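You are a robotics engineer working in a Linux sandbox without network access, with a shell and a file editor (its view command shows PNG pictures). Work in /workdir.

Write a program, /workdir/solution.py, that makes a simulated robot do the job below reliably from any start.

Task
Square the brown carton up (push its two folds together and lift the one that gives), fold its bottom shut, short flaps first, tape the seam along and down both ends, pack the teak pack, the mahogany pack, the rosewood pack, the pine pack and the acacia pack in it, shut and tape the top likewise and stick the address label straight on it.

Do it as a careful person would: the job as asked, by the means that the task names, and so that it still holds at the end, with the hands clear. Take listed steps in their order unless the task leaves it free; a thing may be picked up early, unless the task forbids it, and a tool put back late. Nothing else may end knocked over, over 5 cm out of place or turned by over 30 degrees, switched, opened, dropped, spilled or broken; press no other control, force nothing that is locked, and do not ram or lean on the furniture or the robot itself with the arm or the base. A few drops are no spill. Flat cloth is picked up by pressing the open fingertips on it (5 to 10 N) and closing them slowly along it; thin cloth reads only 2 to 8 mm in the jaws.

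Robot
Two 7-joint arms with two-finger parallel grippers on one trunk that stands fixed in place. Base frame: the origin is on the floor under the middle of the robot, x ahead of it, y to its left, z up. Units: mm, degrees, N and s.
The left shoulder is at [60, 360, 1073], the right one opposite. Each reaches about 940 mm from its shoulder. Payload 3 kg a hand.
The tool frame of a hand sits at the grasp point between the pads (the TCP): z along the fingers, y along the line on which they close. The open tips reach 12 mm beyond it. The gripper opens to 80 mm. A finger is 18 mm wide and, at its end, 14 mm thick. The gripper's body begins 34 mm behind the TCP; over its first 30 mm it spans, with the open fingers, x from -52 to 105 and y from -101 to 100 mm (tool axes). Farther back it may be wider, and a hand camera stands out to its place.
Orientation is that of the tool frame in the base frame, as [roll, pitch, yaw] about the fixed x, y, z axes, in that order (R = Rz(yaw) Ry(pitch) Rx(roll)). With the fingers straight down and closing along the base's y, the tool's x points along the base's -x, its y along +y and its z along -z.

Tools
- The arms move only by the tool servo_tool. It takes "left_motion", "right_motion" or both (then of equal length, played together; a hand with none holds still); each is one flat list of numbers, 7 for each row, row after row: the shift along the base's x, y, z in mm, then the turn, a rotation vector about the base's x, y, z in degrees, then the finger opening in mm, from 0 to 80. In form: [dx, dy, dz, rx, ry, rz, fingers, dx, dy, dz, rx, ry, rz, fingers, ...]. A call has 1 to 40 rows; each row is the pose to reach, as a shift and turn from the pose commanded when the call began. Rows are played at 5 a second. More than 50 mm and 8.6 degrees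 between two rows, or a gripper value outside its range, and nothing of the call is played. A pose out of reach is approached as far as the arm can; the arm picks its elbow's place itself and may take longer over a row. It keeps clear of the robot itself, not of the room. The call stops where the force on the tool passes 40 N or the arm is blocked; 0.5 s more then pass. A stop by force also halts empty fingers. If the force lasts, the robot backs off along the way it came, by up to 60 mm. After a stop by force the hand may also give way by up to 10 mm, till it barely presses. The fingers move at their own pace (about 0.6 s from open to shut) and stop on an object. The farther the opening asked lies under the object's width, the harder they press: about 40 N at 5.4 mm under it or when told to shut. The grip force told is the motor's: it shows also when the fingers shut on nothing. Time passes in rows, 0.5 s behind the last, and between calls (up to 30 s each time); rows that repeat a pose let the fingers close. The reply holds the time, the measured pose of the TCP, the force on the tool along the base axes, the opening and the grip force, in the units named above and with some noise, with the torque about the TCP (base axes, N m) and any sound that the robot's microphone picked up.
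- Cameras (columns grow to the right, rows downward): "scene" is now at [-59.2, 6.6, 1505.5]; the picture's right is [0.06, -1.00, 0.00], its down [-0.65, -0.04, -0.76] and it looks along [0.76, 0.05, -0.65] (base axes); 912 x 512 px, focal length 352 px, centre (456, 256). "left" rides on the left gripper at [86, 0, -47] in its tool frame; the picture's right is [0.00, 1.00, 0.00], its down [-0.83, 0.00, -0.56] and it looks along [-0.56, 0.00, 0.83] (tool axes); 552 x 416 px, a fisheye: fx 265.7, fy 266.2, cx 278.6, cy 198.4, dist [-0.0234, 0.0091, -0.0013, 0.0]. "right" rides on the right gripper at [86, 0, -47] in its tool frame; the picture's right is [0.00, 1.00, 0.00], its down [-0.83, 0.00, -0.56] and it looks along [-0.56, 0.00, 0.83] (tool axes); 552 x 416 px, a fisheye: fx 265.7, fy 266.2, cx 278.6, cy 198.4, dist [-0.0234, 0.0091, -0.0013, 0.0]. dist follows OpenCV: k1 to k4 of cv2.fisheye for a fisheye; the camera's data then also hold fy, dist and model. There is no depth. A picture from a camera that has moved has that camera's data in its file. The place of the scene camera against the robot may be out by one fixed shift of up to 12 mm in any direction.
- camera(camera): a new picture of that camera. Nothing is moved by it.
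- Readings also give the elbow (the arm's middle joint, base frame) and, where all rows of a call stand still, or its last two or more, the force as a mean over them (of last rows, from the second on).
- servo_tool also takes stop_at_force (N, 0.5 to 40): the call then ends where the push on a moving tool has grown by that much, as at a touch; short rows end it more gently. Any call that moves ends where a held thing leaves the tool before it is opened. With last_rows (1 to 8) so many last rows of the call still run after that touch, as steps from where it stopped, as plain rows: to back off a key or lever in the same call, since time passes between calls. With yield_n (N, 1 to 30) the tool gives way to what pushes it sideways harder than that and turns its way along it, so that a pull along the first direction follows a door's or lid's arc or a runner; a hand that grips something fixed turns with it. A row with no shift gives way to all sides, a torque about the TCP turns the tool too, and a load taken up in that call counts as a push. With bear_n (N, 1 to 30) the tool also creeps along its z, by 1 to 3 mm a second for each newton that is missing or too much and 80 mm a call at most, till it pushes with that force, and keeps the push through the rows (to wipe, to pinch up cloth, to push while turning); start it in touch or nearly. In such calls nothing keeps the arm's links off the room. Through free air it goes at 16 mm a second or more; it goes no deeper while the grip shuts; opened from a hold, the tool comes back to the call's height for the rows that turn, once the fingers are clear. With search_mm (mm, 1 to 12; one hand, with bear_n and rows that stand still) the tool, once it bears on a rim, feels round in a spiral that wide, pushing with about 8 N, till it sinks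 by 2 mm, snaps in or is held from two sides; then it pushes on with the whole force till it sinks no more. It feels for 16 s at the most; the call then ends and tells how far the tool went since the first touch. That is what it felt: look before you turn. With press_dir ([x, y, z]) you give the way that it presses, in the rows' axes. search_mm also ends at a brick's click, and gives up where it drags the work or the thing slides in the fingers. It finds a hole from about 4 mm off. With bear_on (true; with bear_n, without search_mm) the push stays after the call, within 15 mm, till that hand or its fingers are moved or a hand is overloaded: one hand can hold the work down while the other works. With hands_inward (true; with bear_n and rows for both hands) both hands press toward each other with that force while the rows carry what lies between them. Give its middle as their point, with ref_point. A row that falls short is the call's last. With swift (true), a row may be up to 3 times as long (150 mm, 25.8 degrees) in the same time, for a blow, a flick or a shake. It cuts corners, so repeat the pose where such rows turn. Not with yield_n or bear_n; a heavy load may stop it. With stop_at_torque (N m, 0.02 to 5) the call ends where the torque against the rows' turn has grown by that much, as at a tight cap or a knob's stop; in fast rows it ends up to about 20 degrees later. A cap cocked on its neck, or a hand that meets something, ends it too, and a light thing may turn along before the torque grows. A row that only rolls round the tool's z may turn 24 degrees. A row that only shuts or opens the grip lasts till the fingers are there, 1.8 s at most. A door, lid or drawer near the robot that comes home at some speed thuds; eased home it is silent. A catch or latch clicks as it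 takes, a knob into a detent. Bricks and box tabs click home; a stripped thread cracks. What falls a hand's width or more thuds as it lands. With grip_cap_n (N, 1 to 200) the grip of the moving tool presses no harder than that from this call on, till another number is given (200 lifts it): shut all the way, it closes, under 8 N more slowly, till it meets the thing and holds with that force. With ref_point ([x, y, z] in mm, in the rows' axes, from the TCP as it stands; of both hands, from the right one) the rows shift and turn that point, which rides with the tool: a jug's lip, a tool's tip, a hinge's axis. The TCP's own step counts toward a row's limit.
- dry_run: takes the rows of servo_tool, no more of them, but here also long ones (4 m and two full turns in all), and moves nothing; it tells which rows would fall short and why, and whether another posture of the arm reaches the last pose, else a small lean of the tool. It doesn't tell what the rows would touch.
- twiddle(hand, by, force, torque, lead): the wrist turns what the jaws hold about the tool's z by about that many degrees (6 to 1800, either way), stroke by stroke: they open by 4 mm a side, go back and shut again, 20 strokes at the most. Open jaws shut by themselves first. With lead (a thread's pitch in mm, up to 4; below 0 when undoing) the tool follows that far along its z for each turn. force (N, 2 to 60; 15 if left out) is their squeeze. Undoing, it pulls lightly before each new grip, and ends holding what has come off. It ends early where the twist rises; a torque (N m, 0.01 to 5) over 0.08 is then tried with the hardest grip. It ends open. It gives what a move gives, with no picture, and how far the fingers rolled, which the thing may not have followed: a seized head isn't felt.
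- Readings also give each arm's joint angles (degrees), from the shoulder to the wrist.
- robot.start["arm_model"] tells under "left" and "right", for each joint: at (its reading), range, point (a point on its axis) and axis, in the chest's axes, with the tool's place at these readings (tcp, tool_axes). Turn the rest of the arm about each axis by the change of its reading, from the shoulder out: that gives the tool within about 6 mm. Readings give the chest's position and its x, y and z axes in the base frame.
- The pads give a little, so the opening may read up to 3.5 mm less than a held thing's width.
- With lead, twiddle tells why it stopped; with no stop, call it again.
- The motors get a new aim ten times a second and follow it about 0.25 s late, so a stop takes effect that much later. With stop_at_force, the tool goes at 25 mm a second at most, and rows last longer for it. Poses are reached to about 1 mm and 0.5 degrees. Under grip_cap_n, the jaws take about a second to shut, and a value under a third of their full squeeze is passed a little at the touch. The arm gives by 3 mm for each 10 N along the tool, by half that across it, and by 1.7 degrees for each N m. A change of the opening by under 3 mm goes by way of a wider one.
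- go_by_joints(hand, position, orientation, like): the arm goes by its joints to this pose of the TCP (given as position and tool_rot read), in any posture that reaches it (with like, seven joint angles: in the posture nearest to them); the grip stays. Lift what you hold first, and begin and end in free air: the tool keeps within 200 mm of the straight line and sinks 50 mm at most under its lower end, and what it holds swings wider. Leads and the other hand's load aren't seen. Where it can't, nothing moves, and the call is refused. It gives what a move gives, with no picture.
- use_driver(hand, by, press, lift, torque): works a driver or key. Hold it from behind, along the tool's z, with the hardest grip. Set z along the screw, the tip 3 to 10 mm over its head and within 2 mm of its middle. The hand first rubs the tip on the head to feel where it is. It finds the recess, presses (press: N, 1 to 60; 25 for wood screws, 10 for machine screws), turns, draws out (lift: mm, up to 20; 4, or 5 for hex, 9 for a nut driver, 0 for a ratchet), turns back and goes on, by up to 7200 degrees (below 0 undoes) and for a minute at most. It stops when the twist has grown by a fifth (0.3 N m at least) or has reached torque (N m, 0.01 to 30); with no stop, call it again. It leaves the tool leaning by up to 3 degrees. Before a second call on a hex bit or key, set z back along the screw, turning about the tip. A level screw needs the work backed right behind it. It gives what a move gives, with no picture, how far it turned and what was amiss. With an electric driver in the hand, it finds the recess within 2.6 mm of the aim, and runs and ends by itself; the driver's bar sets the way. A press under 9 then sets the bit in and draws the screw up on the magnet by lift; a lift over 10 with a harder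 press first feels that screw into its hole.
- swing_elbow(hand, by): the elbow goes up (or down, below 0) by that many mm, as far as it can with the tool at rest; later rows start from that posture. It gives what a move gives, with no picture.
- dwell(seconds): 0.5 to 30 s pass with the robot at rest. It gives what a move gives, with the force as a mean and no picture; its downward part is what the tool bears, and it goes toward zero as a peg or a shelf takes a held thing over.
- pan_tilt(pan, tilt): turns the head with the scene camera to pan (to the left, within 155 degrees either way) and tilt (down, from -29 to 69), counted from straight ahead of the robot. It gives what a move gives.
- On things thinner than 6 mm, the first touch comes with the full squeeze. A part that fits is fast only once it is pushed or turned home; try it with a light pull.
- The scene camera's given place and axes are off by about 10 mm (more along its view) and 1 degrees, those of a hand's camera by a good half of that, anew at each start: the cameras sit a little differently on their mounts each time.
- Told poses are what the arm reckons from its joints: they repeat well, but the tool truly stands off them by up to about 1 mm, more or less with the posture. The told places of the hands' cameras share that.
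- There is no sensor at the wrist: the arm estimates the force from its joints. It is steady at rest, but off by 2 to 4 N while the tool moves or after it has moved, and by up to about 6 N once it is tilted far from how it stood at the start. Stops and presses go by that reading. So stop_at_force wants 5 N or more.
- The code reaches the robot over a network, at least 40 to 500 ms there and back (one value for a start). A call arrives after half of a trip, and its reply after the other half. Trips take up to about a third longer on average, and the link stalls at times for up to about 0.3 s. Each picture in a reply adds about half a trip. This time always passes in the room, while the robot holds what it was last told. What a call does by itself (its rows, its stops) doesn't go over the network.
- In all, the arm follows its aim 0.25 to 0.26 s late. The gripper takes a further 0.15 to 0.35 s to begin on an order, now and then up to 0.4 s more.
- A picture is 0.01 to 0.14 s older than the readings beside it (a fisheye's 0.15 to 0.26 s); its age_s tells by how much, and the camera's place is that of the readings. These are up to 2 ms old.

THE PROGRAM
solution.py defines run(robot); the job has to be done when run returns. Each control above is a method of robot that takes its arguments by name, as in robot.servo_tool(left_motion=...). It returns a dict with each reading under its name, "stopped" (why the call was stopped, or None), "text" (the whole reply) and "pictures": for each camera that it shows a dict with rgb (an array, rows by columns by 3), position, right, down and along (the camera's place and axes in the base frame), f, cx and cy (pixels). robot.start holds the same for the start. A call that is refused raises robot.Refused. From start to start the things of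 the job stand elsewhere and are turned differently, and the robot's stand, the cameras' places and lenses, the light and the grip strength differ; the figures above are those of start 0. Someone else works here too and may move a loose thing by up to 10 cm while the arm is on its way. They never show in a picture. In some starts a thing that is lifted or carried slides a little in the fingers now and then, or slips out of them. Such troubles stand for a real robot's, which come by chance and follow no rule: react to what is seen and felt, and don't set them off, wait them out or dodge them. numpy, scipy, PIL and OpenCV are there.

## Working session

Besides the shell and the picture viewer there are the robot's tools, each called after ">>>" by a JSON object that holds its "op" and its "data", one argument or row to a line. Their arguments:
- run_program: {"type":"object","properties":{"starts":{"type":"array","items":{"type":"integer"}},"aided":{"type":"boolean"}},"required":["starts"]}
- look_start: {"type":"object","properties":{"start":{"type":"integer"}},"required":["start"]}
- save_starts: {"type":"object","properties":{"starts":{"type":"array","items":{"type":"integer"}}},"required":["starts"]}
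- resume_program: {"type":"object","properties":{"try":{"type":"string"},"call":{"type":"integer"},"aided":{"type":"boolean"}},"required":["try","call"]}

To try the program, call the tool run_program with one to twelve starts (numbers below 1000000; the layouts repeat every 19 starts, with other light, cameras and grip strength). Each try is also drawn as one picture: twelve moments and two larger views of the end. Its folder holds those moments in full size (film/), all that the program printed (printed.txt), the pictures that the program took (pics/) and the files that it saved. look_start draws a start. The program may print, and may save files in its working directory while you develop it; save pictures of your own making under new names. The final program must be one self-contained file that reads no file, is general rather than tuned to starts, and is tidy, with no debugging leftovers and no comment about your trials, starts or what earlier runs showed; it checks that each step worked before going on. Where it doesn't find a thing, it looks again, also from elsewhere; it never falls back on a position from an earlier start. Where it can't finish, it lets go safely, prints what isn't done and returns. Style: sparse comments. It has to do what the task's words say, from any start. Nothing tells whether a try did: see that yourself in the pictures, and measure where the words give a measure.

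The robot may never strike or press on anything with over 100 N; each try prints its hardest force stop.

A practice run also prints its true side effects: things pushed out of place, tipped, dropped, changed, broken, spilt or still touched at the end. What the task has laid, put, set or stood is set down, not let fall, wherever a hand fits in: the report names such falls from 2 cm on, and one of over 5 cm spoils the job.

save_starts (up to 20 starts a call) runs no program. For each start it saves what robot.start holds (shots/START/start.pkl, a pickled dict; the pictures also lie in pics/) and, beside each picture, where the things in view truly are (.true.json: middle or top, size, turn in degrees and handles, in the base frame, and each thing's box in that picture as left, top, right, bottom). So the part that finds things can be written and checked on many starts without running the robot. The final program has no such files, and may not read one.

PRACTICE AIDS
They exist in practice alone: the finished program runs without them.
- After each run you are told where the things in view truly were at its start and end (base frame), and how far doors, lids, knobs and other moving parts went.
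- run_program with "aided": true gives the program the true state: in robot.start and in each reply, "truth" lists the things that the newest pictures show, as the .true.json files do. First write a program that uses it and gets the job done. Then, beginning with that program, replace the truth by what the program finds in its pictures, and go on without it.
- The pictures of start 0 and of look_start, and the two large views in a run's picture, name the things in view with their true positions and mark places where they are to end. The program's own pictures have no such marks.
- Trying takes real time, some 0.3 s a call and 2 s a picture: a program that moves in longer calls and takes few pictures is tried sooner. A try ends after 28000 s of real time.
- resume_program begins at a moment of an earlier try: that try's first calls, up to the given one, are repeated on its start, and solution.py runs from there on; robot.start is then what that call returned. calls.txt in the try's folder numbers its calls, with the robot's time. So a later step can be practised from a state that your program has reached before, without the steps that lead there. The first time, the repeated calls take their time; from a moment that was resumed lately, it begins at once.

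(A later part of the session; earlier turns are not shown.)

```bash
cd /workdir/dev; sed -n 400,790p p3.py; cat dbg.py; cat mk2.sh; cat lg.sh; cat off.py
```

```text
                    return poses

                b.reach(box.top[2] + 45, **dict(zip(HANDS, hands(-14, 0, 35))))
                b.go(*hands(-14), step=12)
                b.go(*hands(4.5), step=6, hold=1)
                expect((b.give('left') - b.give('right')) @ heading(side) > 3, "the carton isn't between the hands")
                b.both([hands(4.5, t) for t in np.linspace(0, 1, int(abs(turn) / 6 + norm(self.place - box.c) / 15) + 2)], hold=1)
                b.both([hands(-2, 1), hands(-14, 1), hands(-14, 1, 55)], step=25)
                self.box = box = Box(self.place, box.yaw + turn, box.hinge)
        raise Trouble("the carton doesn't follow the hands")

    # Shutting it

    def fold_short(self, most, push, wait):
        """Bends both short flaps far into the carton, so that they spring back no higher than level."""
        b, box = self.b, self.see_box().facing(90)

        def hands(a, h):
            return [(box.rim + k * box.s * (LONG - a + 54) + box.n * 26 + Z * (h + 12), frame(-Z, -box.n), 80) for k in (1, -1)]

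        def both(path, **options): b.both([hands(*p) for p in path], **options)

        def touch(t):
            if t <= 90:
                d = lerp(t, [0, 90], [56, 45])
                return A(d * sin(t) - CARD * cos(t), d * cos(t) + CARD * sin(t))
            a = lerp(t, [90, 130, 150, 165], [45, 45, 32, 24])
            return A(a, CARD / sin(t) - (a - 14) * np.tan(np.radians(t - 90)))

        b.reach(box.rim[2] + 130, **dict(zip(HANDS, hands(-25, 100))))
        both([(-25, 60)], step=15)
        press = A(-.6, -.8) * push
        both([(-6, 56), *map(touch, (*range(0, 130, 6), *np.linspace(130, most, 8))), touch(most) + press / 2, touch(most) + press], hold=2)
        felt = min(norm(b.give(h)) for h in HANDS)
        b.robot.dwell(seconds=wait)
        both([*map(touch, np.linspace(most, 90, 6)), (42, 20), (35, 50), (0, 120)], step=25)
        expect(felt > 2, "a short flap wasn't under the finger")

    def fold_long(self):
        b, box = self.b, self.see_box().facing(SEAM)

        def hands(t, pre, d=58):
            poses = []
            for n in (box.n, -box.n):
                R = frame(-Z * cos(30) - n * sin(30), n)
                along, out = Z * cos(t) - n * sin(t), n * cos(t) + Z * sin(t)
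                poses.append((box.rim + Z * 3.5 + n * WIDE + along * d + out * (CARD + 9 * abs(R[:, 0] @ out) - pre) - R[:, 2] * 12, R, 60))
            return poses

        def both(path, **options): b.both([hands(*p) for p in path], **options)

        b.reach(box.rim[2] + 135, **dict(zip(HANDS, hands(0, -20, 100))))
        both([(0, -18)], step=15)
        both([(0, -5), *[(t, 1) for t in (*range(0, 81, 5), 84, 87, 90)], (90, 4)], hold=5)
        gives = [b.give(h)[2] for h in HANDS]
        both([*[(t, -3) for t in range(85, 36, -8)], (37, -25, 110)])
        expect(min(gives) > 1.5 and max(gives) < 9, "the long flaps don't lie flat")

    # Taping

    def gun_shift(self, at, yaw, walls):
        """The least shift of the gun that leaves the hand room beside the label feeder."""
        tall = footprint('label', *self.seen['label']) + walls

        def cost(d):
            hand = room([patch(at + d, yaw, (45, 101), (-62, -17))], tall)
            return norm(d) + 6 * max(0, 8 - hand) + 9 * max(0, 5 - room(footprint('tape gun', at + d, yaw), tall))
        return min((heading(yaw + t) * d for t in range(0, 360, 30) for d in range(0, 101, 10)), key=cost)

    def see_gun(self):
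        return self.locate('tape gun', lambda at, yaw: {'right': eye_pose(at - heading(yaw) * 125 + Z * 235, yaw, 0)}, 950)

    def slide_gun(self, at, yaw, by):
        """Slides the gun under the fingertips, which press on its roll's hub."""
        b, pose = self.b, (at + rot(Z, yaw) @ A(35.5, 9.5, HUB + 12), frame(-Z, -heading(yaw)), 36)
        b.mv('right', up(pose, 60), up(pose, 8), step=25)
        b.mv('right', up(pose, -5), step=3, hold=1)
        expect(b.give('right')[2] > 2, "the gun isn't under the fingers")
        b.mv('right', shifted(pose, by - Z * 5), step=8, hold=1)
        b.mv('right', shifted(pose, by + Z * 60), step=25)
        self.seen['tape gun'] = at + by, yaw

    def take_gun(self, box):
        b = self.b
        for tries in range(3, -1, -1):
            at, yaw = self.see_gun()
            by = self.gun_shift(at, yaw, box.base)
            if not (tries and by.any()):
                break
            self.slide_gun(at, yaw, by * 1.1)
        self.gun_rest = self.gun_rest or (at, yaw)
        b.mv('right', up(gun_pick(at, yaw), 45))
        b.mv('right', gun_pick(at, yaw), hold=1, stop_at_force=15)
        b.grip('right', 0, hold=3)
        if not 18 < b.gap('right') < 26:
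            b.grip('right', 60)
            raise Trouble("the gun's handle isn't between the fingers")

    def bear(self, pose, normal, give):
        """Presses the roller on a face till the arm gives by that much; tells how far past the pose its aim then is."""
        depth = give
        for _ in range(6):
            self.b.mv('right', shifted(pose, -normal * depth), step=3, hold=2)
            short = give - self.b.give('right') @ normal
            if abs(short) < .8:
                return depth
            depth += 1.1 * short
        raise Trouble("the roller doesn't find the carton")

    def lay_strip(self, box, roller, begin, whole):
        b, end = self.b, BASE[0] + 13
        sink = self.bear(roller(begin, 13, -10), Z, 4.2)
        if whole:
            b.mv('right', roller(15, 13 - sink, -10), step=8, hold=1)
            expect('rip' in b.sounds, "the tape doesn't take")
            b.mv('left', seam_hold(box, 5), shifted(seam_hold(box, 40), box.s * 25), shifted(seam_hold(box, 60), box.s * 30 + box.n * 150),
                 side_hold(box, 50, 45), side_hold(box, 8), step=30)
            b.mv('left', side_hold(box, -6), step=3, hold=1)
            sink += self.bear(roller(15, 17.2 - sink, -10), Z, 4.2) - 4.2
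        b.mv('right', roller(end - 18, 13 - sink, -10), step=8, hold=1)
        r = 18.5 - sink
        try:
            b.mv('right', *[roller(BASE[0] + r * sin(a), r * cos(a), -10 - 80 * a / 90) for a in (0, 22, 45, 68, 90)], roller(BASE[0] + r, -9, -90))
            wall = BASE[0] + r - 1.5
            wall -= self.bear(roller(wall, -9, -90), box.s, 3.6)
            b.mv('right', roller(wall, -47, -90), step=4, hold=2)
            b.sounds.clear()
            b.mv('right', roller(wall + 9, -49, -75), roller(wall + 8, -52, -60), roller(wall + 5, -54, -48))
            for a, lean in ((1.5, -42), (-2.5, -40), (-6.5, -38)):
                if 'snap' not in b.sounds:
                    b.mv('right', roller(wall + a, -54, lean), step=4, turn=3, hold=1)
        finally:
            if b.holds('right'):
                b.mv('right', shifted(b.aim['right'], box.s * 36), roller(end + 30, 60, -30), step=25)

    def tape(self, whole):
        """Lays a strip toward the robot and down the near end: over the whole seam, or from its last third."""
        b, box = self.b, self.see_box().facing(SEAM)
        self.box, begin = box, -88 if whole else 35
        hold = seam_hold if whole else side_hold

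        def roller(a, z, lean):
            u, w = box.s * sin(lean) - Z * cos(lean), box.s * cos(lean) + Z * sin(lean)
            return gun_grip(u, w, box.top + box.s * a + Z * z - u * 179 - w * 33)

        self.take_gun(box)
        rest = gun_pick(*self.gun_rest)[:2]
        beside = shifted(roller(-20, 60, -20), -box.n * 190)
        level = A(650, beside[0][1] - 60, max(1060, beside[0][2])), rest[1]
        back = [level]
        try:
            b.mv('right', up(b.aim['right'], 60), step=10)
            b.mv('right', at_height(b.aim['right'], 960), level)
            b.reach(box.top[2] + 130, left=hold(box, 70))
            b.mv('left', hold(box, 8), step=10)
            b.mv('left', hold(box, -6), step=3)
            b.mv('right', beside, roller(begin, 60, -10))
            back = [shifted(roller(100, 70, -25), -box.n * 120), beside, level]
            b.mv('right', roller(begin, 24, -10), step=15)
            b.sounds.clear()
            self.lay_strip(box, roller, begin, whole)
        finally:
            if b.holds('right'):
                b.mv('right', up(b.aim['right'], 15), *back)
                b.mv('left', at_height(b.aim['left'], box.top[2] + 130), step=30)
                b.mv('right', at_height(rest, 960), up(rest, 25))
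                b.mv('right', up(rest, 1), step=6, hold=1)
                b.grip('right', 50)
                self.seen['tape gun'], self.gun_rest = self.gun_rest, None
                b.mv('right', up(b.aim['right'], 60), step=25)
        self.check_tape(box, begin)

    def check_tape(self, box, begin):
        self.b.reach(box.top[2] + 110, left=PARK['left'], right=eye_pose(box.top + box.s * 250 + Z * 190, SEAM - 180, -8))
        cam = self.b.shoot('right')
        for line in (plane(box.top, box.n, box.s, (-55, -11, 11, 55), np.arange(begin + 25, LONG - 5, 3)),
                     plane(box.top + box.s * BASE[0], box.n, -Z, (-55, -11, 11, 55), np.arange(10, 40, 2))):
            yellow = cam.at(cam.tint[2], line)
            expect(np.mean(yellow[:, 1:3].min(1) - yellow[:, ::3].mean(1) > .12) > .85, "the tape doesn't cover the seam and the end")

    def tidy(self):
        at, yaw = self.see_gun()
        if norm(self.gun_home - at) > 25:
            self.slide_gun(at, yaw, self.gun_home - at)
        self.b.park()

    # Packing

    def pack_grip(self, h, at, yaw):
        return min(((at + Z * 25, frame(-Z, heading(yaw + k)), 66) for k in (0, 180)), key=lambda p: abs(self.b.roll(h, p) + 20))

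    def pack_room(self, h, at, yaw):
        """What the hand and wrist cover, up to the flaps' height, as they take a pack."""
        return [patch(at, bearing(self.pack_grip(h, at, yaw)[1][:, 0]), half, (shift, 0)) for half, shift in (((32, 102), 0), ((80, 40), 27))] + \
               [patch(at, bearing(at - self.b.shoulder[h]), (100, 58), (-45, 0))]

    def box_place(self, keep_free, others, h=None):
        """The nearest place to slide the carton to that leaves these patches free and, for a hand, is in its reach."""
        box = self.box.facing(90)
        for c in [box.c] + sorted((A(x, y, TABLE) for x in (645, 675) for y in range(-160, 321, 20)), key=lambda c: norm(c - box.c)):
            moved = c is not box.c
            base = [patch(c, 90, BASE)] if moved else box.base
            if (not h or self.b.span(h, c + X * 30) < NEAR - 10 * moved) and room(base, keep_free) > 6 + 10 * moved:
                if not moved or room([patch(p, 90, BASE) for p in np.linspace(c, box.c, 6, endpoint=False)], others) > 10:
                    return c

    def plan_pack(self, wood):
        """Which hand takes the pack, whereto it is drawn first if it lies badly, and where the carton has to stand for that."""
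        at, yaw = self.seen[wood]
        others, plans = self.others(wood), []
        hands = sorted((h for h in HANDS if self.b.span(h, at) < 910), key=lambda h: self.b.span(h, at))
        for h in hands:
            c = self.box_place(self.pack_room(h, at, yaw), self.others(), h)
            if self.b.span(h, at) < NEAR + 8 and c is not None and room([patch(at, yaw, (10, 48))], others) > 0:
                return h, None, c
        for h in hands:
            S, lean = self.b.shoulder[h] * FLAT + Z * TABLE, max(0, self.b.span(h, at) - NEAR) * 1.35
            for turn, r in itertools.product(range(-10, 11, 2), (12, 45, 90)):
                to = S + heading(bearing(at - S) + turn) * (NEAR - r)
                way = room([patch(p, yaw, (48, 23)) for p in np.linspace(to, at, 6, endpoint=False)], others)
                fingers = room([patch(to, yaw, (14, 50))], others)
                if way > -25 and to[0] > 600:
                    c = self.box_place([patch(p, bearing(at - S), (60 + back, wide), (-back, 0))
                                        for p in (at, to) for back, wide in ((lean / 4, 102), (lean, 80))], self.others())
                    then = self.box_place(self.pack_room(h, to, yaw), others, h)
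                    if c is not None and then is not None:
                        crowding = 20 * max(0, 15 - way) + 20 * max(0, 10 - fingers)
                        plans.append((3 * norm(to - at) + crowding + norm(c - self.box.c) + norm(then - c), h, to, c))
        expect(plans, f'the {wood} pack is out of reach')
        return min(plans, key=lambda p: p[0])[1:]

    def draw_in(self, h, at, to):
        """Slides a far pack nearer under the fingertips."""
        b, out = self.b, unit((at - self.b.shoulder[h]) * FLAT)
        tilt = lerp(b.span(h, at), [790, 830, 860, 885], [8, 18, 30, 42])
        R = frame(-Z * cos(tilt) + out * sin(tilt), out)

        def tip(p, z): return p + Z * (PACK + z) - R @ A(-9, 0, 12), R, 6

        b.reach(985, **{h: tip(at - out * 90, 200)})
        b.mv(h, tip(at - out * 60, 80), tip(at - out * 15, 25), step=25)
        b.mv(h, tip(at, 6), tip(at, -4), step=4, hold=1)
        b.mv(h, tip(to, -4), step=10, hold=1)
        b.mv(h, tip(to, 10), tip(to - out * 20, 200), step=25)

    def pack(self, wood):
        b = self.b

        def afar(at, _):
            out = bearing(at - b.shoulder[h])
            return {h: eye_pose(at - heading(out) * max(110, b.span(h, at) - 660) + Z * 310, out, 0)}

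        self.see_box()
        for _ in range(10):
            if wood not in self.seen:
                return
            (at, yaw), (h, to, c) = self.seen[wood], self.plan_pack(wood)
            if norm(c - self.box.c):
                self.swing(90, c)
                continue
            b.park(*set(HANDS) - {h})
            if norm(self.locate(wood, afar, 985)[0] - at) > 8:
                continue
            if to is None:
                self.move_pack(h, wood)
            else:
                self.draw_in(h, self.seen[wood][0], to)
                self.seen[wood] = to, yaw
                self.locate(wood, afar, 985)
        raise Trouble(f"the {wood} pack doesn't come within reach")

    def move_pack(self, h, wood):
        b, (at, yaw) = self.b, self.seen[wood]
        pick = self.pack_grip(h, at, yaw)
        b.reach(975, **{h: up(pick, 100)})
        found = find([b.shoot(h)], LOOKS[wood], at, 130)
        self.seen[wood] = (found or self.seen[wood])[:2]
        if found and norm(found.at - at) < 12 and abs(wrap(found.yaw - yaw, 180)) < 10:
            pick = turned(pick, at, rot(Z, wrap(found.yaw - yaw, 180)), found.at - at)
            b.mv(h, up(pick, 30))
            b.mv(h, pick, hold=1, stop_at_force=15)
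            b.grip(h, 0, hold=3)
            expect(41 < b.gap(h) < 50, f"the {wood} pack isn't between the fingers")
            b.mv(h, up(pick, 50)[:2], step=12)
            self.stow(h, wood, pick[:2])

    def stow(self, h, wood, pick):
        """The first two packs go to the carton's ends, the others on a stack between them: that leaves the short flaps room to bend."""
        b, box, slot = self.b, self.box.facing(90), WOODS.index(wood)
        inward = box.s * (-1 if h == 'left' else 1)

        def inside(a, z, opening=None, off=26.5, lean=0):
            return box.c + box.n * off + inward * a + Z * z, frame(-Z + inward * sin(lerp(a, [17, 26], [0, 8])) - box.n * sin(lean), -box.n), opening

        try:
            b.reach(975, **{h: inside(0, 215, off=12, lean=6)})
            b.mv(h, inside(0, 146, off=12, lean=6), inside(0, 146, off=33, lean=6), inside(0, 118, off=31, lean=3), step=5, stop_at_force=12)
        except Trouble:
            if b.holds(h):
                b.reach(975, **{h: up(pick, 30)})
                b.mv(h, pick, step=8, hold=1)
                b.grip(h, 66)
            elif room([patch(b.pos(h), 0, (1, 1))], box.base) < -30:
                del self.seen[wood]
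            raise
        del self.seen[wood]
        a = 0 if slot > 1 else 26 if (slot == 0) == (h == 'left') else -21
        low = max(34, FLOOR + 25 + PACK * (slot - 2))
        with contextlib.suppress(Trouble):
            b.mv(h, inside(0, max(70, low + 12)), inside(a, low + 12), step=12, hold=1)
            b.mv(h, inside(a, low), step=4, hold=1)
        b.grip(h, 58)
        if a:
            back, on = (-19, 17) if a > 0 else (26, -19)
            with contextlib.suppress(Trouble):
                b.mv(h, inside(a, 55), inside(back, 55, 0), step=20, hold=2)
                b.mv(h, inside(back, 34), inside(on, 34), step=8)
                b.mv(h, *[inside(on, 34, opening) for opening in (20, 40, 60, 72, 80)], hold=2)
            b.mv(h, inside(0, 36, 60))
        b.mv(h, inside(0, 235), step=30)

    # Labelling

    def label(self):
        if self.box.c[1] > 75:
            self.choose_place([SEAM])
            self.spin(self.box.yaw)
        for tries in (1, 0):
            box = self.see_box().facing(SEAM)
            look = Look({'stuck': [Part('white', (0, 0), LABEL, box.top[2] + 1 - TABLE)]}, range(-90, 90, 3), .5)
            stuck = find([self.b.shoot(h) for h in HANDS], look, box.c, 90)
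            if stuck or not tries:
                break
            self.stick_label(box)
        expect(stuck and abs(wrap(stuck.yaw - box.yaw, 180)) < 8, "the label isn't straight on the carton")

    def stick_label(self, box):
        """Pinches the label's free end, lets it hang, sets its other end on a long flap and lays it down from there."""
        b = self.b

        def fingers(at, yaw):
            """Skewed so that they don't line up with the forearm."""
            off = yaw - bearing(at - b.shoulder['right'])
            side = 1 if off > 4 else -1
            return side, max(0, .8 * (32 - side * off))

        def pinch(at, yaw, back, z, opening=0, pitch=38):
            return label_grip(at + Z * (FEEDER + z) - heading(yaw) * (41 + back), heading(yaw), pitch, *fingers(at, yaw), opening)

        b.park('left')
        found = self.locate('label', lambda *p: {'right': pinch(*p, 20, 130, 80, 80)}, 950)
        side, skew = fingers(*found)
        b.reach(940, right=pinch(*found, 40, 130, 36, 75))
        b.mv('right', pinch(*found, 40, 60, 36), pinch(*found, 35, 1, 36), step=25)
        b.mv('right', pinch(*found, 0, 1, 36), step=8, hold=1)
        b.mv('right', pinch(*found, 0, 8, 16), pinch(*found, -2, 14), hold=3)
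        b.mv('right', *[pinch(*found, back, z) for back, z in ((3, 22), (10, 45), (20, 110))], step=6)
        b.mv('right', pinch(*found, 20, 200, 0, 75))
        u, middle = box.s * side, box.top - box.n * 43 + box.s * 40 * ramp(b.span('right', box.c), 710, 755)

        def lay(t, z=0, opening=0, ahead=0):
            crease = middle + u * (57 - 76 * cos(t) + ahead) + Z * (76 * sin(t) + z)
            return label_grip(crease - u * 27 * cos(85) + Z * 27 * sin(85), u, 85, side, skew, opening)

        def dab(a, w, z):
            return label_grip(middle + u * a + box.n * w + Z * z, u, 90, side, 0)

        b.reach(995, right=lay(85, 25))
        b.mv('right', *[lay(t, -2) for t in (85, 78, 70, 62, 54, 46, 38, 30, 22, 14, 7, 0)], step=5, hold=1)
        b.mv('right', *[lay(0, 0, opening, 9) for opening in (20, 20, 50, 50, 80, 80)], lay(0, 35, 80, 9), step=10)
        b.mv('right', dab(-42, 0, 50), dab(-42, 0, 10), hold=1)
        b.mv('right', *[dab(a, w, z) for a in (-42, -14, 14, 42) for w in (0, 24, -24) for z in (8, 8, 4, 1, -2, -3, -3, 3, 8)])


def run(robot):
    job = Job(robot)
    steps = job.steps()
    for k, (_, step, *arguments) in enumerate(steps):
        why = job.attempt(step, *arguments)
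        if why:
            print(f'Stopped: {why}. Not done:', '; '.join(name for name, *_ in steps[k:]))
            return
    print('The carton is packed, taped and labelled.')


# ---- dev only
import pickle, sys
np.set_printoptions(precision=1, suppress=True, linewidth=250)
_log = open('log.txt', 'w', buffering=1)
_S = {'n': 0, 'truth': {}, 'b': None}
def L(*a): print(*a, file=_log)
def _who():
    f, out = sys._getframe(2), []
    while f:
        if f.f_code.co_name in Job.__dict__ and f.f_code.co_name != 'attempt': out.append('%s:%d' % (f.f_code.co_name, f.f_lineno))
        f = f.f_back
    return '<'.join(out[:2])
def _tell(T):
    out = []
    for t in T:
        n = t['name'].replace('brown carton', 'C')
        if 'now' in t:
            if 'flap' in n and abs(t['now']) < .5 or n in ('C back wall', 'C right wall'): continue
            out.append('%s %.1f' % (n[2:].replace(' flap', '').replace('bottom', 'B').replace('top', 'T'), t['now']))
        elif n == 'C inside': out.append('in %s %s' % (t['top'], t['yaw']))
        elif 'pack' in n and t['foot_top_z'][0] > 741: out.append('%s %s %s %s' % (n[:2], t['centre'], t['yaw'], t['tilt']))
    return '; '.join(sorted(out))
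class _Spy:
    def __init__(s, r): s.r, s.start, s.Refused = r, r.start, r.Refused
    def __getattr__(s, k):
        def f(**a):
            _S['n'] += 1
            try: return getattr(s.r, k)(**a)
            except s.Refused as e:
                L('REFUSED', k, e); _S['n'] -= 1; raise
        return f
_play = Bot.play
def _p(b, rows, **o):
    try: _play(b, rows, **o)
    except Trouble as e:
        L('  !!', e, [l[:300] for l in b.last['text'].split('\n') if 'as far as' in l or 'stopped' in l]); raise
    finally:
        L('#%d t=%.0f %s' % (_S['n'], b.last['time'], _who()), *['| %s %s g%s F%s %.1f/%.0f q%s' % (h[0], b.pos(h).round(), b.give(h), A(*b.last[h + '_contact_force']).round(), b.gap(h), b.last[h + '_grip_force'], A(*b.last[h + '_joint angles']).astype(int)) for h in rows],
          *[l for l in b.last['text'].split('\n') if l.startswith('heard')])
Bot.play = _p
_shoot = Bot.shoot
def _s(b, c):
    new = c not in b.pictures; cam = _shoot(b, c); _S['b'] = b
    if new:
        T = b.last.get('truth') or []
        _S['truth'].update({t['name']: t for t in T})
        pickle.dump({**cam.pic, 'truth': T, 'fix': b.mount.get(c), 'card': b.card.get(c)}, open('%03d%s.pkl' % (_S['n'], c[0]), 'wb'))
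        L('  pic %03d%s' % (_S['n'], c[0]), _who(), _tell(T))
    return cam
Bot.shoot = _s
def _f(cams, look, at, within):
    found = _find(cams, look, at, within); shapes, yaws, _ = look
    k = next((n for n, v in LOOKS.items() if v[0] is shapes), 'label' if 'stuck' in shapes else 'box' if 85 in shapes and 3 in shapes else 'carton')
    if not found:
        score, a, y = search(cams, next(iter(shapes.values())), at, within, yaws)
        L('  find %s x%d NONE (first shape: score %.2f fit %.2f)' % (k, len(cams), score, refine(cams, next(iter(shapes.values())), a, y)[2]), a[:2], y); return found
    name, dy = {'carton': ('brown carton', 90), 'box': ('brown carton inside', 0), 'tape gun': ('red tape gun', 0), 'label': ('address label', 90)}.get(k, (k + ' pack', 0))
    t = _S['truth'].get(name)
    a = found.at + (heading(found.yaw + 90) * 85 * cos(found.shape) if k == 'carton' else 0)
    err = t and ('err', (a - A(*t.get('centre', t.get('top'))))[:2], '%.1f' % wrap(found.yaw - t['yaw'] - dy, 180))
    L('  find %s/%s x%d score %.2f fit %.2f' % (k, found.shape, len(cams), found.score, refine(cams, shapes[found.shape], *found[:2])[2]), found.at[:2], '%.1f' % found.yaw, *(err or ()))
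    return found
_find, find = find, _f
_attempt = Job.attempt
def _a(j, step, *a):
    def wrapped(*a):
        L('STEP', step.__name__, a, 'call', _S['n'])
        pickle.dump({'job': {k: v if k != 'box' or v is None else (v.c, v.yaw, v.hinge) for k, v in j.__dict__.items() if k != 'b'}, 'mount': j.b.mount, 'card': j.b.card}, open('state%03d.pk' % _S['n'], 'wb'))
        try: return step(*a)
        except Exception as e:
            L('TROUBLE', repr(e)); print('t=%.0f #%d %s: %s' % (j.b.last['time'], _S['n'], step.__name__, str(e)[:70])); raise
    return _attempt(j, wrapped, *a)
Job.attempt = _a
_run = run
def run(robot): _run(_Spy(robot))
#!/bin/bash
cd /workdir/dev; cat p1.py p2.py p3.py "$@" > ../solution.py; python3 -m py_compile ../solution.py
#!/bin/bash
# lg.sh run from-call to-call : compact log without transit moves
awk -v a=$2 -v b=$3 '/^#/{n=substr($1,2)+0} /^STEP/{n=$NF+0} /^  pic/{n=substr($2,1,3)+0} n>=a&&n<=b' /workdir/runs/$1/log.txt | grep -vE "^#[0-9]+ t=[0-9]+ (locate|see_box|survey|withdraw|take_stock)[^|]*\|" | sed -E 's/ q\[[^]]*\]//g; s/<[a-z_]+:[0-9]+//; s/\[ +/[/g; s/ +/ /g; s/\. / /g; s/\.\]/]/g' | awk '!(/^ pic/ && p){print} {p=/^ pic/}' | cut -c1-${4:-200}
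import glob, os, time, json, pickle
for f in ('p1','p2','p3'): exec(open('/workdir/dev/%s.py'%f).read())
def pk(run,name): return pickle.load(open('/workdir/runs/%s/%s.pkl'%(run,name),'rb'))
def tr(pic,name): return next((t for t in pic['truth'] if t['name']==name),None)
def save(ims,cols=None,f='/workdir/pics/m.png'):
    if not isinstance(ims,list): ims=[ims]
    ims=[np.nan_to_num(i) if i.ndim==3 else np.repeat(np.nan_to_num(i)[...,None],3,2) for i in ims]
    cols=cols or len(ims); h=max(i.shape[0] for i in ims); w=max(i.shape[1] for i in ims)
    W=np.zeros((h*((len(ims)+cols-1)//cols),w*cols,3),np.uint8)
    for k,i in enumerate(ims): W[(k//cols)*h:(k//cols)*h+i.shape[0],(k%cols)*w:(k%cols)*w+i.shape[1]]=np.clip(i,0,255)
    cv2.imwrite(f,W[:,:,::-1])
def fixes(run):
    f='/workdir/runs/%s/fix.pkl'%run
    if not os.path.exists(f):
        pickle.dump({h:mount_error([pk(run,os.path.basename(g)[:-4]) for g in sorted(glob.glob('/workdir/runs/%s/c%s?.pkl'%(run,h)))])[0] for h in 'lr'},open(f,'wb'))
    return pickle.load(open(f,'rb'))
def truths(run,pat='*'):
    T={}
    for g in sorted(glob.glob('/workdir/runs/%s/%s.pkl'%(run,pat))):
        if 'fix' in g: continue
        for t in pickle.load(open(g,'rb')).get('truth') or []: T[t['name']]=t
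    return T
def shot(n,c):
    f='/workdir/shots/%d/pics/000_%s'%(n,c); d=json.load(open(f+'.json')); d['rgb']=cv2.imread(f+'.png')[:,:,::-1].copy(); d['position']=A(*d['position']); return d
_T={}
def cam(run,name,h):
    if (run,h) not in _T:
        names=['s0'] if h=='s' else [os.path.basename(g)[:-4] for g in sorted(glob.glob('/workdir/runs/%s/c%s?.pkl'%(run,h)))]
        fx=fixes(run).get(h,np.zeros(6)); cs=[Cam(pk(run,n),fx) for n in names]
        _T[run,h]=fx,table_colour(cs,cs[0].eye[1])
    return Cam(pk(run,name),*_T[run,h])
def draw(c,parts,at,yaw,s=2,crop=True):
    im=cv2.resize(c.rgb,None,fx=s,fy=s,interpolation=cv2.INTER_CUBIC); Q=rot(Z,yaw); U=[]
    for p in parts:
        for uv in c.px(p.outline((c.eye-at*FLAT)@Q)[0]@Q.T+at*FLAT):
            uv=(uv+.5)*s-.5; U.append(uv); cv2.circle(im,tuple(int(round(v)) for v in uv),1,(0,255,0),-1)
    lo=np.maximum(np.min(U,0)-30,0).astype(int); hi=(np.max(U,0)+30).astype(int)
    im=im[lo[1]:hi[1],lo[0]:hi[0]] if crop else im
    return im[::-1,::-1] if c.dist is not None else im
np.set_printoptions(precision=1, suppress=True, linewidth=200)
def pcam(run,name):
    p=pk(run,name); return Cam(p,p['fix'] if p['fix'] is not None else np.zeros(6),p['card'])
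def tp(pic,name,dy=0):
    t=tr(pic,name); return A(*t.get('centre',t.get('top'))[:2],TABLE),t['yaw']+dy
def pics_of(run,who): return [l.split()[1] for l in open('/workdir/runs/%s/log.txt'%run) if l.startswith('  pic') and who in l.split()[2]]
```

```bash
cd /workdir/dev; ls ../runs/062_start399 | grep -v pkl | grep -v state; ./lg.sh 062_start399 695 760 260; cat ../runs/062_start399/printed.txt | tail -30
```

```text
calls.txt
film
film.png
log.txt
pics
printed.txt
solution.py
#695 t=1137 stick_label:1189 | l [430 470 1100] g[0.1 -0.4 -0.1] F[0 -1 -1] 79.9/0
 pic 699r locate:630 ac [677.0, 4.0, 813.0] -86.0 0; front B 90.0; front T 90.1; in [678.0, -20.0, 748.0] -176.0; left T 90.0; ma [579.0, -6.0, 761.0] -85.0 0; pi [677.0, 6.0, 785.0] -86.0 0; ro [677.0, 6.0, 757.0] 96.0 0; te [772.0, 14.0, 761.0] -85.0 0
 find label/fed x1 score 0.87 fit 1.00 [841.8 -449.4] -8.8 err [-0.2 -1.4] -0.8
#700 t=1142 stick_label:1192 | r [760 -431 955] g[-0.2 0.4 -0.3] F[-0 1 0] 36.0/0
#702 t=1146 stick_label:1193 | r [759 -432 822] g[-0.2 0.2 -0.6] F[-2 1 0] 36.0/0
#703 t=1148 stick_label:1194 | r [793 -437 822] g[-0.1 0 -0.3] F[-3 -1 -0] 36.0/0
#704 t=1149 stick_label:1195 | r [796 -438 838] g[0.8 -0.6 1.7] F[-2 -0 2] 0.0/23
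#705 t=1153 stick_label:1196 | r [774 -433 931] g[0.3 0.7 -0.6] F[-2 -2 -2] 0.0/24
#706 t=1155 stick_label:1197 | r [779 -435 1025] g[-0 0.2 -0.3] F[-1 0 -2] 0.0/23
#707 t=1158 stick_label:1207 | r [725 -57 995] g[-0.3 -0.9 -0.1] F[-2 1 -1] 0.0/23
#709 t=1160 stick_label:1207 | r [725 -55 982] g[-0.3 0.4 -0.3] F[-2 0 1] 0.0/23
#710 t=1168 stick_label:1208 | r [658 -61 888] g[1.1 0.1 8.9] F[-5 -2 18] 0.0/24
#711 t=1171 stick_label:1209 | r [665 -60 915] g[-0.4 0 -1.4] F[-1 2 -4] 79.9/0
 !! stopped in row 5 (right hand): the force on the tool passed its limit at 40 N (the readings are from after the stop); the commanded pose is now the measured one ['stopped in row 5 (right hand): the force on the tool passed its limit at 40 N (the readings a
#712 t=1173 stick_label:1210 | r [638 -66 890] g[0 0 0] F[-2 1 -0] 0.0/0
TROUBLE Trouble('stopped in row 5 (right hand): the force on the tool passed its limit at 40 N (the readings are from after the stop); the commanded pose is now the measured one')
STEP label () call 718
#721 t=1186 see_carton:643 | l [588 149 1086] g[0.7 -0.4 0.2] F[-0 -0 1] 79.9/0 | r [587 -191 1086] g[-0.1 0.7 0.5] F[-2 0 -1] 79.6/0
 pic 724l see_carton:644 ac [606.0, -2.0, 813.0] -87.0 0; back B 90.0; back T 90.2; front B 90.0; front T 90.4; in [606.0, -26.0, 748.0] -177.0; left T 92.1; left wall 89.4; ma [507.0, -10.0, 761.0] -86.0 0; pi [606.0, 0.0, 785.0] -87.0 0; right T 91.7; ro [60
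 find box/3 x2 score 0.79 fit 0.81 [604.3 -26.8] 3.1 err [-1.7 -0.8] 0.1
#726 t=1190 see_carton:643 | l [515 144 1086] g[-0.5 0.4 0.1] F[0 -1 0] 79.9/0 | r [516 -197 1086] g[0.8 0.4 0.6] F[-2 0 -1] 79.6/0
 pic 729l see_carton:644 ac [606.0, -2.0, 813.0] -87.0 0; back B 90.0; back T 90.2; front B 90.0; front T 90.4; in [606.0, -26.0, 748.0] -177.0; left T 92.1; ma [507.0, -10.0, 761.0] -86.0 0; pi [606.0, 0.0, 785.0] -87.0 0; right T 91.7; ro [605.0, -1.0, 757.0
 find box/3 x2 score 0.76 fit 0.76 [603.7 -27.3] 3.0 err [-2.3 -1.3] -0.0
 find label x2 NONE (first shape: score 0.01 fit 0.00) [552.7 26.7] 66
#732 t=1195 stick_label:1189 | l [429 470 1100] g[-0.7 0.2 0.2] F[0 -1 -0] 79.9/0
 pic 736r locate:630 ac [606.0, -2.0, 813.0] -87.0 0; front T 90.4; in [606.0, -26.0, 748.0] -177.0; left T 92.1; left wall 89.4; ma [507.0, -10.0, 761.0] -86.0 0; pi [606.0, 0.0, 785.0] -87.0 0; ro [605.0, -1.0, 757.0] 94.0 0; te [700.0, 6.0, 761.0] -86.0 0
 find label x1 NONE (first shape: score 0.18 fit 0.00) [712.8 -578.4] 15
 pic 742l survey:617 ac [606.0, -2.0, 813.0] -87.0 0; back T 90.2; front B 90.0; front T 90.4; in [606.0, -26.0, 748.0] -177.0; left T 92.1; left wall 89.4; ma [507.0, -10.0, 761.0] -86.0 0; pi [606.0, 0.0, 785.0] -87.0 0; right T 91.7; ro [605.0, -1.0, 757.0]
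 find label x1 NONE (first shape: score 0.53 fit 0.49) [970 187.7] -90
 pic 743r survey:617 ac [606.0, -2.0, 813.0] -87.0 0; back T 90.2; front B 90.0; front T 90.4; in [606.0, -26.0, 748.0] -177.0; left T 92.1; left wall 89.4; ma [507.0, -10.0, 761.0] -86.0 0; pi [606.0, 0.0, 785.0] -87.0 0; right T 91.7; ro [605.0, -1.0, 757.0]
 find label x1 NONE (first shape: score 0.50 fit 0.61) [970 118.7] -85
 pic 747l survey:617 ac [606.0, -2.0, 813.0] -87.0 0; back T 90.2; front T 90.4; in [606.0, -26.0, 748.0] -177.0; left B 89.7; left T 92.1; left wall 89.4; ma [507.0, -10.0, 761.0] -86.0 0; pi [606.0, 0.0, 785.0] -87.0 0; right T 91.7; ro [605.0, -1.0, 757.0] 
 find label x1 NONE (first shape: score 0.43 fit 0.40) [979 175.7] -90
 pic 748r survey:617 ac [606.0, -2.0, 813.0] -87.0 0; back T 90.2; front B 90.0; front T 90.4; in [606.0, -26.0, 748.0] -177.0; left B 89.7; left T 92.1; left wall 89.4; ma [507.0, -10.0, 761.0] -86.0 0; pi [606.0, 0.0, 785.0] -87.0 0; ro [605.0, -1.0, 757.0] 
 find label x1 NONE (first shape: score 0.40 fit 0.40) [895 -28.3] 35
 pic 752l survey:617 ac [606.0, -2.0, 813.0] -87.0 0; front T 90.4; in [606.0, -26.0, 748.0] -177.0; left T 92.1; ma [507.0, -10.0, 761.0] -86.0 0; pi [606.0, 0.0, 785.0] -87.0 0; right T 91.7; ro [605.0, -1.0, 757.0] 94.0 0; te [700.0, 6.0, 761.0] -86.0 0
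 find label x1 NONE (first shape: score 0.54 fit 0.68) [979 352.7] 0
 pic 753r survey:617 ac [606.0, -2.0, 813.0] -87.0 0; front T 90.4; in [606.0, -26.0, 748.0] -177.0; left T 92.1; ma [507.0, -10.0, 761.0] -86.0 0; pi [606.0, 0.0, 785.0] -87.0 0; right T 91.7; ro [605.0, -1.0, 757.0] 94.0 0; te [700.0, 6.0, 761.0] -86.0 0
 find label x1 NONE (first shape: score 0.43 fit 0.56) [511 160.7] -85
TROUBLE Trouble('it is nowhere to be seen')
STEP label () call 758
t=1173 #712 label: stopped in row 5 (right hand): the force on the tool passed its limit 
t=1214 #753 label: it is nowhere to be seen
t=1252 #788 label: it is nowhere to be seen
t=1288 #823 label: it is nowhere to be seen
Stopped: it is nowhere to be seen. Not done: stick the label on; put the tape gun back
```

```bash
cd /workdir/dev; ./lg.sh 062_start400 155 200 260
```

```text
#155 t=307 lay_strip:959 | r [559 53 1122] g[0.1 0.1 4.1] F[-0 0 7] 21.8/35 heard: rip, rip
#156 t=311 lay_strip:962 | r [360 41 952] g[-0.2 0.6 -0.7] F[-1 0 -4] 21.8/36
#157 t=312 bear:942 | r [364 41 951] g[-1.3 -0.1 -1 ] F[-5 -1 -3] 21.8/35 heard: rip
#158 t=313 bear:942 | r [365 41 951] g[-2.6 0.2 -1.3] F[-8 -1 -3] 21.8/35
#159 t=315 bear:942 | r [366 41 951] g[-2.9 0.2 -1.5] F[-9 -1 -3] 21.8/35
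#160 t=318 lay_strip:965 | r [366 42 913] g[-2.4 0.6 -1.3] F[-7 -1 -2] 21.8/35 heard: rip, rip
#161 t=320 lay_strip:967 | r [432 46 1018] g[0.6 0.5 -0.1] F[1 -1 -3] 21.8/35
#162 t=322 lay_strip:970 | r [451 47 1029] g[-0.3 0.5 -0.3] F[-5 -1 -2] 21.8/36 heard: snap
#163 t=324 lay_strip:973 | r [448 47 1160] g[-0 0.4 -0.3] F[1 1 -4] 21.8/35
#164 t=330 tape:1003 | r [649 -190 1167] g[-0.6 -0.7 -0.4] F[1 2 -2] 21.8/35
#165 t=332 tape:1004 | l [681 119 1058] g[-0.2 -0.6 -0.7] F[1 1 -3] 60.0/0
#166 t=334 tape:1005 | r [777 -154 800] g[2.2 0.4 6.5] F[-6 -8 24] 14.8/0
 !! stopped in row 3 (right hand): the held thing left the tool; the commanded pose is now the measured one ['stopped in row 3 (right hand): the held thing left the tool; the commanded pose is now the measured one']
#167 t=336 tape:1006 | r [778 -154 801] g[0 0 0] F[2 2 1] 0.0/27
TROUBLE Trouble('stopped in row 3 (right hand): the held thing left the tool; the commanded pose is now the measured one')
STEP tape (True,) call 174
#177 t=353 see_carton:643 | l [586 230 1085] g[-0.1 -0.8 -0.3] F[-0 1 -1] 80.0/0 | r [586 -111 1085] g[-1 -0.9 -0.5] F[0 2 0] 79.8/0
 pic 180l see_carton:644 back B 90.2; back T 0.7; front B 90.3; front T 1.2; in [680.0, 63.0, 921.0] -175.0; left B 90.8; right B 92.1
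 find box/3 x2 score 0.80 fit 0.62 [678.3 61.8] 4.9 err [-1.7 -1.2] -0.1
 pic 186r locate:630 back B 90.2; back T 0.7; front B 90.3; in [680.0, 63.0, 921.0] -175.0; left B 90.8; left wall 88.7; right B 92.1
 find tape gun/lying x1 score 0.87 fit 0.97 [814.4 -122.5] -7.1 err [1.4 -0.5] -0.1
 !! a pose is out of reach ['right hand out of reach, approached as far as the arm can: row 4 (row 4: the arm is stretched; short by 4.0 mm and 0.0 degrees)']
#187 t=365 slide_gun:915 | r [831 -122 880] g[0 0 0] F[-0 1 -2] 36.4/0
TROUBLE OutOfReach('a pose is out of reach')
 !! a pose is out of reach ['right hand out of reach, approached as far as the arm can: row 3 (row 3: the arm is stretched; short by 25.0 mm and 0.0 degrees)']
 !! a pose is out of reach ['right hand out of reach, approached as far as the arm can: row 1 (row 1: the arm is stretched; short by 11.0 mm and 0.0 degrees)']
STEP tape (True,) call 194
#197 t=380 see_carton:643 | l [590 232 1086] g[-0.1 -0.2 0.1] F[-0 1 -0] 80.0/0 | r [590 -109 1086] g[-0 -0.4 0.4] F[-0 1 1] 80.0/0
 pic 200l see_carton:644 back B 90.2; back T 0.7; front B 90.3; front T 1.2; in [680.0, 63.0, 921.0] -175.0; left B 90.8; right B 92.1
```

```bash
cd /workdir/dev; for r in ../runs/062_start*; do echo $r; grep -E "stick_label:(119[3-9]|12[01][0-9])" $r/log.txt | grep '^#' | sed -E 's/ q\[[^]]*\]//g; s/<[a-z_]+:[0-9]+//; s/\[ +/[/g; s/ +/ /g' | cut -c1-110 | grep -E ":(1195|1208|1209|1210|1211)"; grep "find label" $r/log.txt | tail -2; done; ls ../runs/062_start399/film
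```

```text
../runs/062_start399
#704 t=1149 stick_label:1195 | r [796. -438. 838.] g[0.8 -0.6 1.7] F[-2. -0. 2.] 0.0/23
#710 t=1168 stick_label:1208 | r [658. -61. 888.] g[1.1 0.1 8.9] F[-5. -2. 18.] 0.0/24
#711 t=1171 stick_label:1209 | r [665. -60. 915.] g[-0.4 0. -1.4] F[-1. 2. -4.] 79.9/0
#712 t=1173 stick_label:1210 | r [638. -66. 890.] g[0. 0. 0.] F[-2. 1. -0.] 0.0/0
  find label x1 NONE (first shape: score 0.55 fit 0.66) [979.  352.7] 0
  find label x1 NONE (first shape: score 0.44 fit 0.59) [511.  160.7] -85
../runs/062_start400
  find label x6 NONE (first shape: score 0.57 fit 0.55) [908.  352.4] 0
  find label/fed x6 score 0.84 fit 1.00 [ 768.8 -363. ] 29.2 err [ 0.8 -1. ] 0.2
../runs/062_start402
  find label x6 NONE (first shape: score 0.56 fit 0.60) [968.  259.8] 5
  find label/fed x6 score 0.93 fit 1.00 [ 637.9 -445.4] -11.4 err [-0.1 -0.4] -0.4
../runs/062_start403
#707 t=1240 stick_label:1195 | r [726. -519. 840.] g[2.2 -0.3 3.3] F[4. -0. 9.] 0.4/35
#713 t=1258 stick_label:1208 | r [661. -63. 889.] g[1.7 0.2 9.1] F[0. -4. 19.] 0.4/35
#714 t=1261 stick_label:1209 | r [669. -63. 917.] g[0.6 -0.2 -0.1] F[1. 0. 0.] 80.0/0
#715 t=1263 stick_label:1210 | r [641. -68. 866.] g[0.9 0. 0.4] F[1. 0. 2.] 0.0/29
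#718 t=1287 stick_label:1211 | r [726. -85. 863.] g[0.5 -0.3 -0.1] F[2. -0. -1.] 0.0/28
  find label/fed x1 score 0.87 fit 1.00 [ 762.9 -546. ] -32.0 err [0.9 1. ] 0.0
  find label/stuck x2 score 0.88 fit 1.00 [690.4 -63.8] 4.9 err [ 0.4 -0.8] -0.1
../runs/062_start404
#698 t=1212 stick_label:1195 | r [676. -468. 838.] g[-1.1 0.2 2.4] F[-7. 1. 6.] 0.2/40
#705 t=1234 stick_label:1208 | r [703. -57. 882.] g[0.3 0.7 2.8] F[-2. 0. 6.] 0.2/40
#706 t=1237 stick_label:1209 | r [693. -58. 916.] g[-0.3 0.1 -1. ] F[2. -1. -1.] 79.9/0
#707 t=1239 stick_label:1210 | r [722. -59. 865.] g[-0.4 0.9 -0.9] F[0. 1. 0.] 0.0/29
#710 t=1263 stick_label:1211 | r [641. -90. 863.] g[0.2 0.8 -0.8] F[0. 0. -0.] 0.0/29
  find label/fed x1 score 0.91 fit 1.00 [ 725.5 -464.1] 0.0 err [0.5 0.9] 0.0
  find label/stuck x2 score 0.72 fit 1.00 [679.9 -61.6] 4.5 err [-0.1 -0.6] -0.5
../runs/062_start406
#771 t=1281 stick_label:1195 | r [755. -347. 839.] g[0.9 1. 3.3] F[2. -1. 9.] 0.5/27
#777 t=1299 stick_label:1208 | r [627. 17. 888.] g[0.9 0.2 9.2] F[-4. -6. 21.] 0.2/27
#778 t=1302 stick_label:1209 | r [634. 18. 916.] g[-0.9 0.3 -0.7] F[-2. -1. -0.] 79.9/0
#779 t=1304 stick_label:1210 | r [606. 10. 865.] g[-0.8 -0.5 -0.6] F[-1. -1. -0.] 0.0/20
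#782 t=1328 stick_label:1211 | r [691. -7. 863.] g[-0.6 -0.1 -0.6] F[-1. -0. 0.] 0.0/20
  find label/fed x1 score 0.94 fit 1.00 [ 801.4 -354. ] -0.7 err [-1.6  0. ] 0.3
  find label/stuck x2 score 0.88 fit 1.00 [654.   14.3] 4.5 err [-1.  -0.7] -0.5
../runs/062_start407
#747 t=1324 stick_label:1195 | r [647. -488. 839.] g[-0.8 0.7 2.5] F[-6. 0. 6.] 0.4/33
#754 t=1346 stick_label:1208 | r [704. -60. 884.] g[0.5 -0.6 3.9] F[-3. -2. 10.] 0.4/32
#755 t=1349 stick_label:1209 | r [695. -60. 918.] g[0.5 -0.1 0.1] F[-1. 0. 2.] 79.8/0
#756 t=1351 stick_label:1210 | r [723. -58. 866.] g[0. -0.3 0. ] F[-2. -0. 2.] 0.0/26
#759 t=1375 stick_label:1211 | r [642. -89. 863.] g[0.9 -0.2 -0.4] F[-2. -0. 1.] 0.0/26
  find label/fed x1 score 0.85 fit 1.00 [ 691.4 -467.5] 26.4 err [0.4 0.5] 0.4
  find label/stuck x2 score 0.88 fit 1.00 [676.9 -62. ] 4.7 err [-1.1  0. ] -0.3
../runs/062_start410
#779 t=1305 stick_label:1195 | r [613. -661. 840.] g[-1.4 -1.5 3.3] F[-5. 1. 11.] 0.3/37
#786 t=1326 stick_label:1208 | r [704. -60. 886.] g[1.2 0.5 5.1] F[0. -2. 11.] 0.3/37
#787 t=1330 stick_label:1209 | r [695. -61. 917.] g[1.1 -0. -0.3] F[3. -0. -0.] 79.8/0
#788 t=1331 stick_label:1210 | r [724. -58. 865.] g[1.1 0.5 -0.3] F[2. 2. 2.] 0.0/29
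#791 t=1356 stick_label:1211 | r [641. -89. 863.] g[0.4 0.5 -0.4] F[2. 1. 1.] 0.0/29
  find label/fed x1 score 0.92 fit 1.00 [ 660.7 -645.8] 16.2 err [-0.3 -0.8] 0.2
  find label/stuck x2 score 0.92 fit 1.00 [679.2 -63.8] 4.7 err [ 0.2 -0.8] -0.3
../runs/062_start411
#729 t=1335 stick_label:1195 | r [696. -469. 837.] g[-1.5 -0.6 1.2] F[-4. 1. 4.] 0.2/30
#736 t=1358 stick_label:1208 | r [702. -58. 882.] g[-0.5 0. 2.4] F[-2. -1. 6.] 0.2/30
#737 t=1361 stick_label:1209 | r [692. -60. 916.] g[-1.3 -0.6 -0.9] F[-0. 0. 0.] 80.0/0
#738 t=1362 stick_label:1210 | r [722. -60. 865.] g[-0.4 -0.6 -0.5] F[-1. 1. 1.] 0.0/23
#741 t=1387 stick_label:1211 | r [639. -90. 863.] g[-0.7 -0.3 -0.5] F[1. 1. -1.] 0.0/23
  find label/fed x1 score 0.86 fit 1.00 [ 745.4 -460.1] 6.5 err [-0.6 -1.1] -0.5
  find label/stuck x2 score 0.68 fit 1.00 [675.2 -64.4] 4.1 err [-0.8 -0.4] 0.1
../runs/062_start412
#757 t=1270 stick_label:1195 | r [675. -309. 839.] g[0. 0.4 3.6] F[0. 1. 9.] 0.2/26
#763 t=1290 stick_label:1208 | r [621. 26. 886.] g[1.1 -0.6 6.9] F[2. -5. 15.] 0.2/26
#764 t=1293 stick_label:1209 | r [630. 28. 916.] g[0.2 -0.1 -0.6] F[1. 0. 2.] 80.0/0
#765 t=1295 stick_label:1210 | r [601. 20. 865.] g[0.3 -0.6 -0.3] F[1. 0. 1.] 0.0/21
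#768 t=1319 stick_label:1211 | r [687. 3. 863.] g[0.5 -0.6 -0.9] F[2. -0. 1.] 0.0/21
  find label/fed x1 score 0.92 fit 1.00 [ 723.1 -314.2] 0.1 err [-1.9  0.8] 0.1
  find label/stuck x2 score 0.89 fit 1.00 [645.5  24.3] 4.5 err [-1.5  0.3] -0.5
../runs/062_start413
#794 t=1374 stick_label:1195 | r [651. -532. 840.] g[-0.3 1.2 3.7] F[-2. 1. 9.] 0.4/37
#800 t=1393 stick_label:1208 | r [657. -62. 886.] g[0. -1.3 6.7] F[-3. -7. 17.] 0.4/37
#801 t=1397 stick_label:1209 | r [665. -60. 917.] g[-1.4 -0.4 0.4] F[0. -2. -1.] 80.0/0
#802 t=1398 stick_label:1210 | r [636. -68. 865.] g[-1.2 -0.3 -0.1] F[0. -2. -1.] 0.0/28
#805 t=1423 stick_label:1211 | r [722. -85. 863.] g[-1.3 -0.5 -0.1] F[-0. -2. -1.] 0.0/28
  find label/fed x1 score 0.90 fit 1.00 [ 694.6 -553.1] -19.3 err [0.6 0.9] -0.3
  find label/stuck x2 score 0.70 fit 1.00 [682.1 -65.5] 4.0 err [1.1 0.5] -0.0
../runs/062_start414
#704 t=1293 stick_label:1195 | r [623. -348. 840.] g[-0.9 1.9 3.3] F[-3. 1. 11.] 0.4/43
#710 t=1313 stick_label:1208 | r [658. -60. 886.] g[0.5 1.1 5.7] F[-2. -2. 14.] 0.4/43
#711 t=1316 stick_label:1209 | r [666. -60. 916.] g[-0.6 1.3 -0.9] F[1. -0. 0.] 79.9/0
#712 t=1318 stick_label:1210 | r [638. -62. 865.] g[-0.5 0.9 -0.7] F[2. 1. 0.] 0.0/33
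#715 t=1343 stick_label:1211 | r [723. -80. 863.] g[-0.5 0.9 -0.5] F[1. 1. -0.] 0.0/34
  find label/fed x1 score 0.90 fit 1.00 [ 662.  -379.3] -37.7 err [1.  1.7] 0.3
  find label/stuck x2 score 0.85 fit 0.81 [685.1 -60.4] 3.7 err [1.1 1.6] -0.3
00_0s.png
01_33s.png
02_87s.png
03_144s.png
04_208s.png
05_296s.png
06_458s.png
07_634s.png
08_782s.png
09_918s.png
10_1133s.png
11_1295s.png
```

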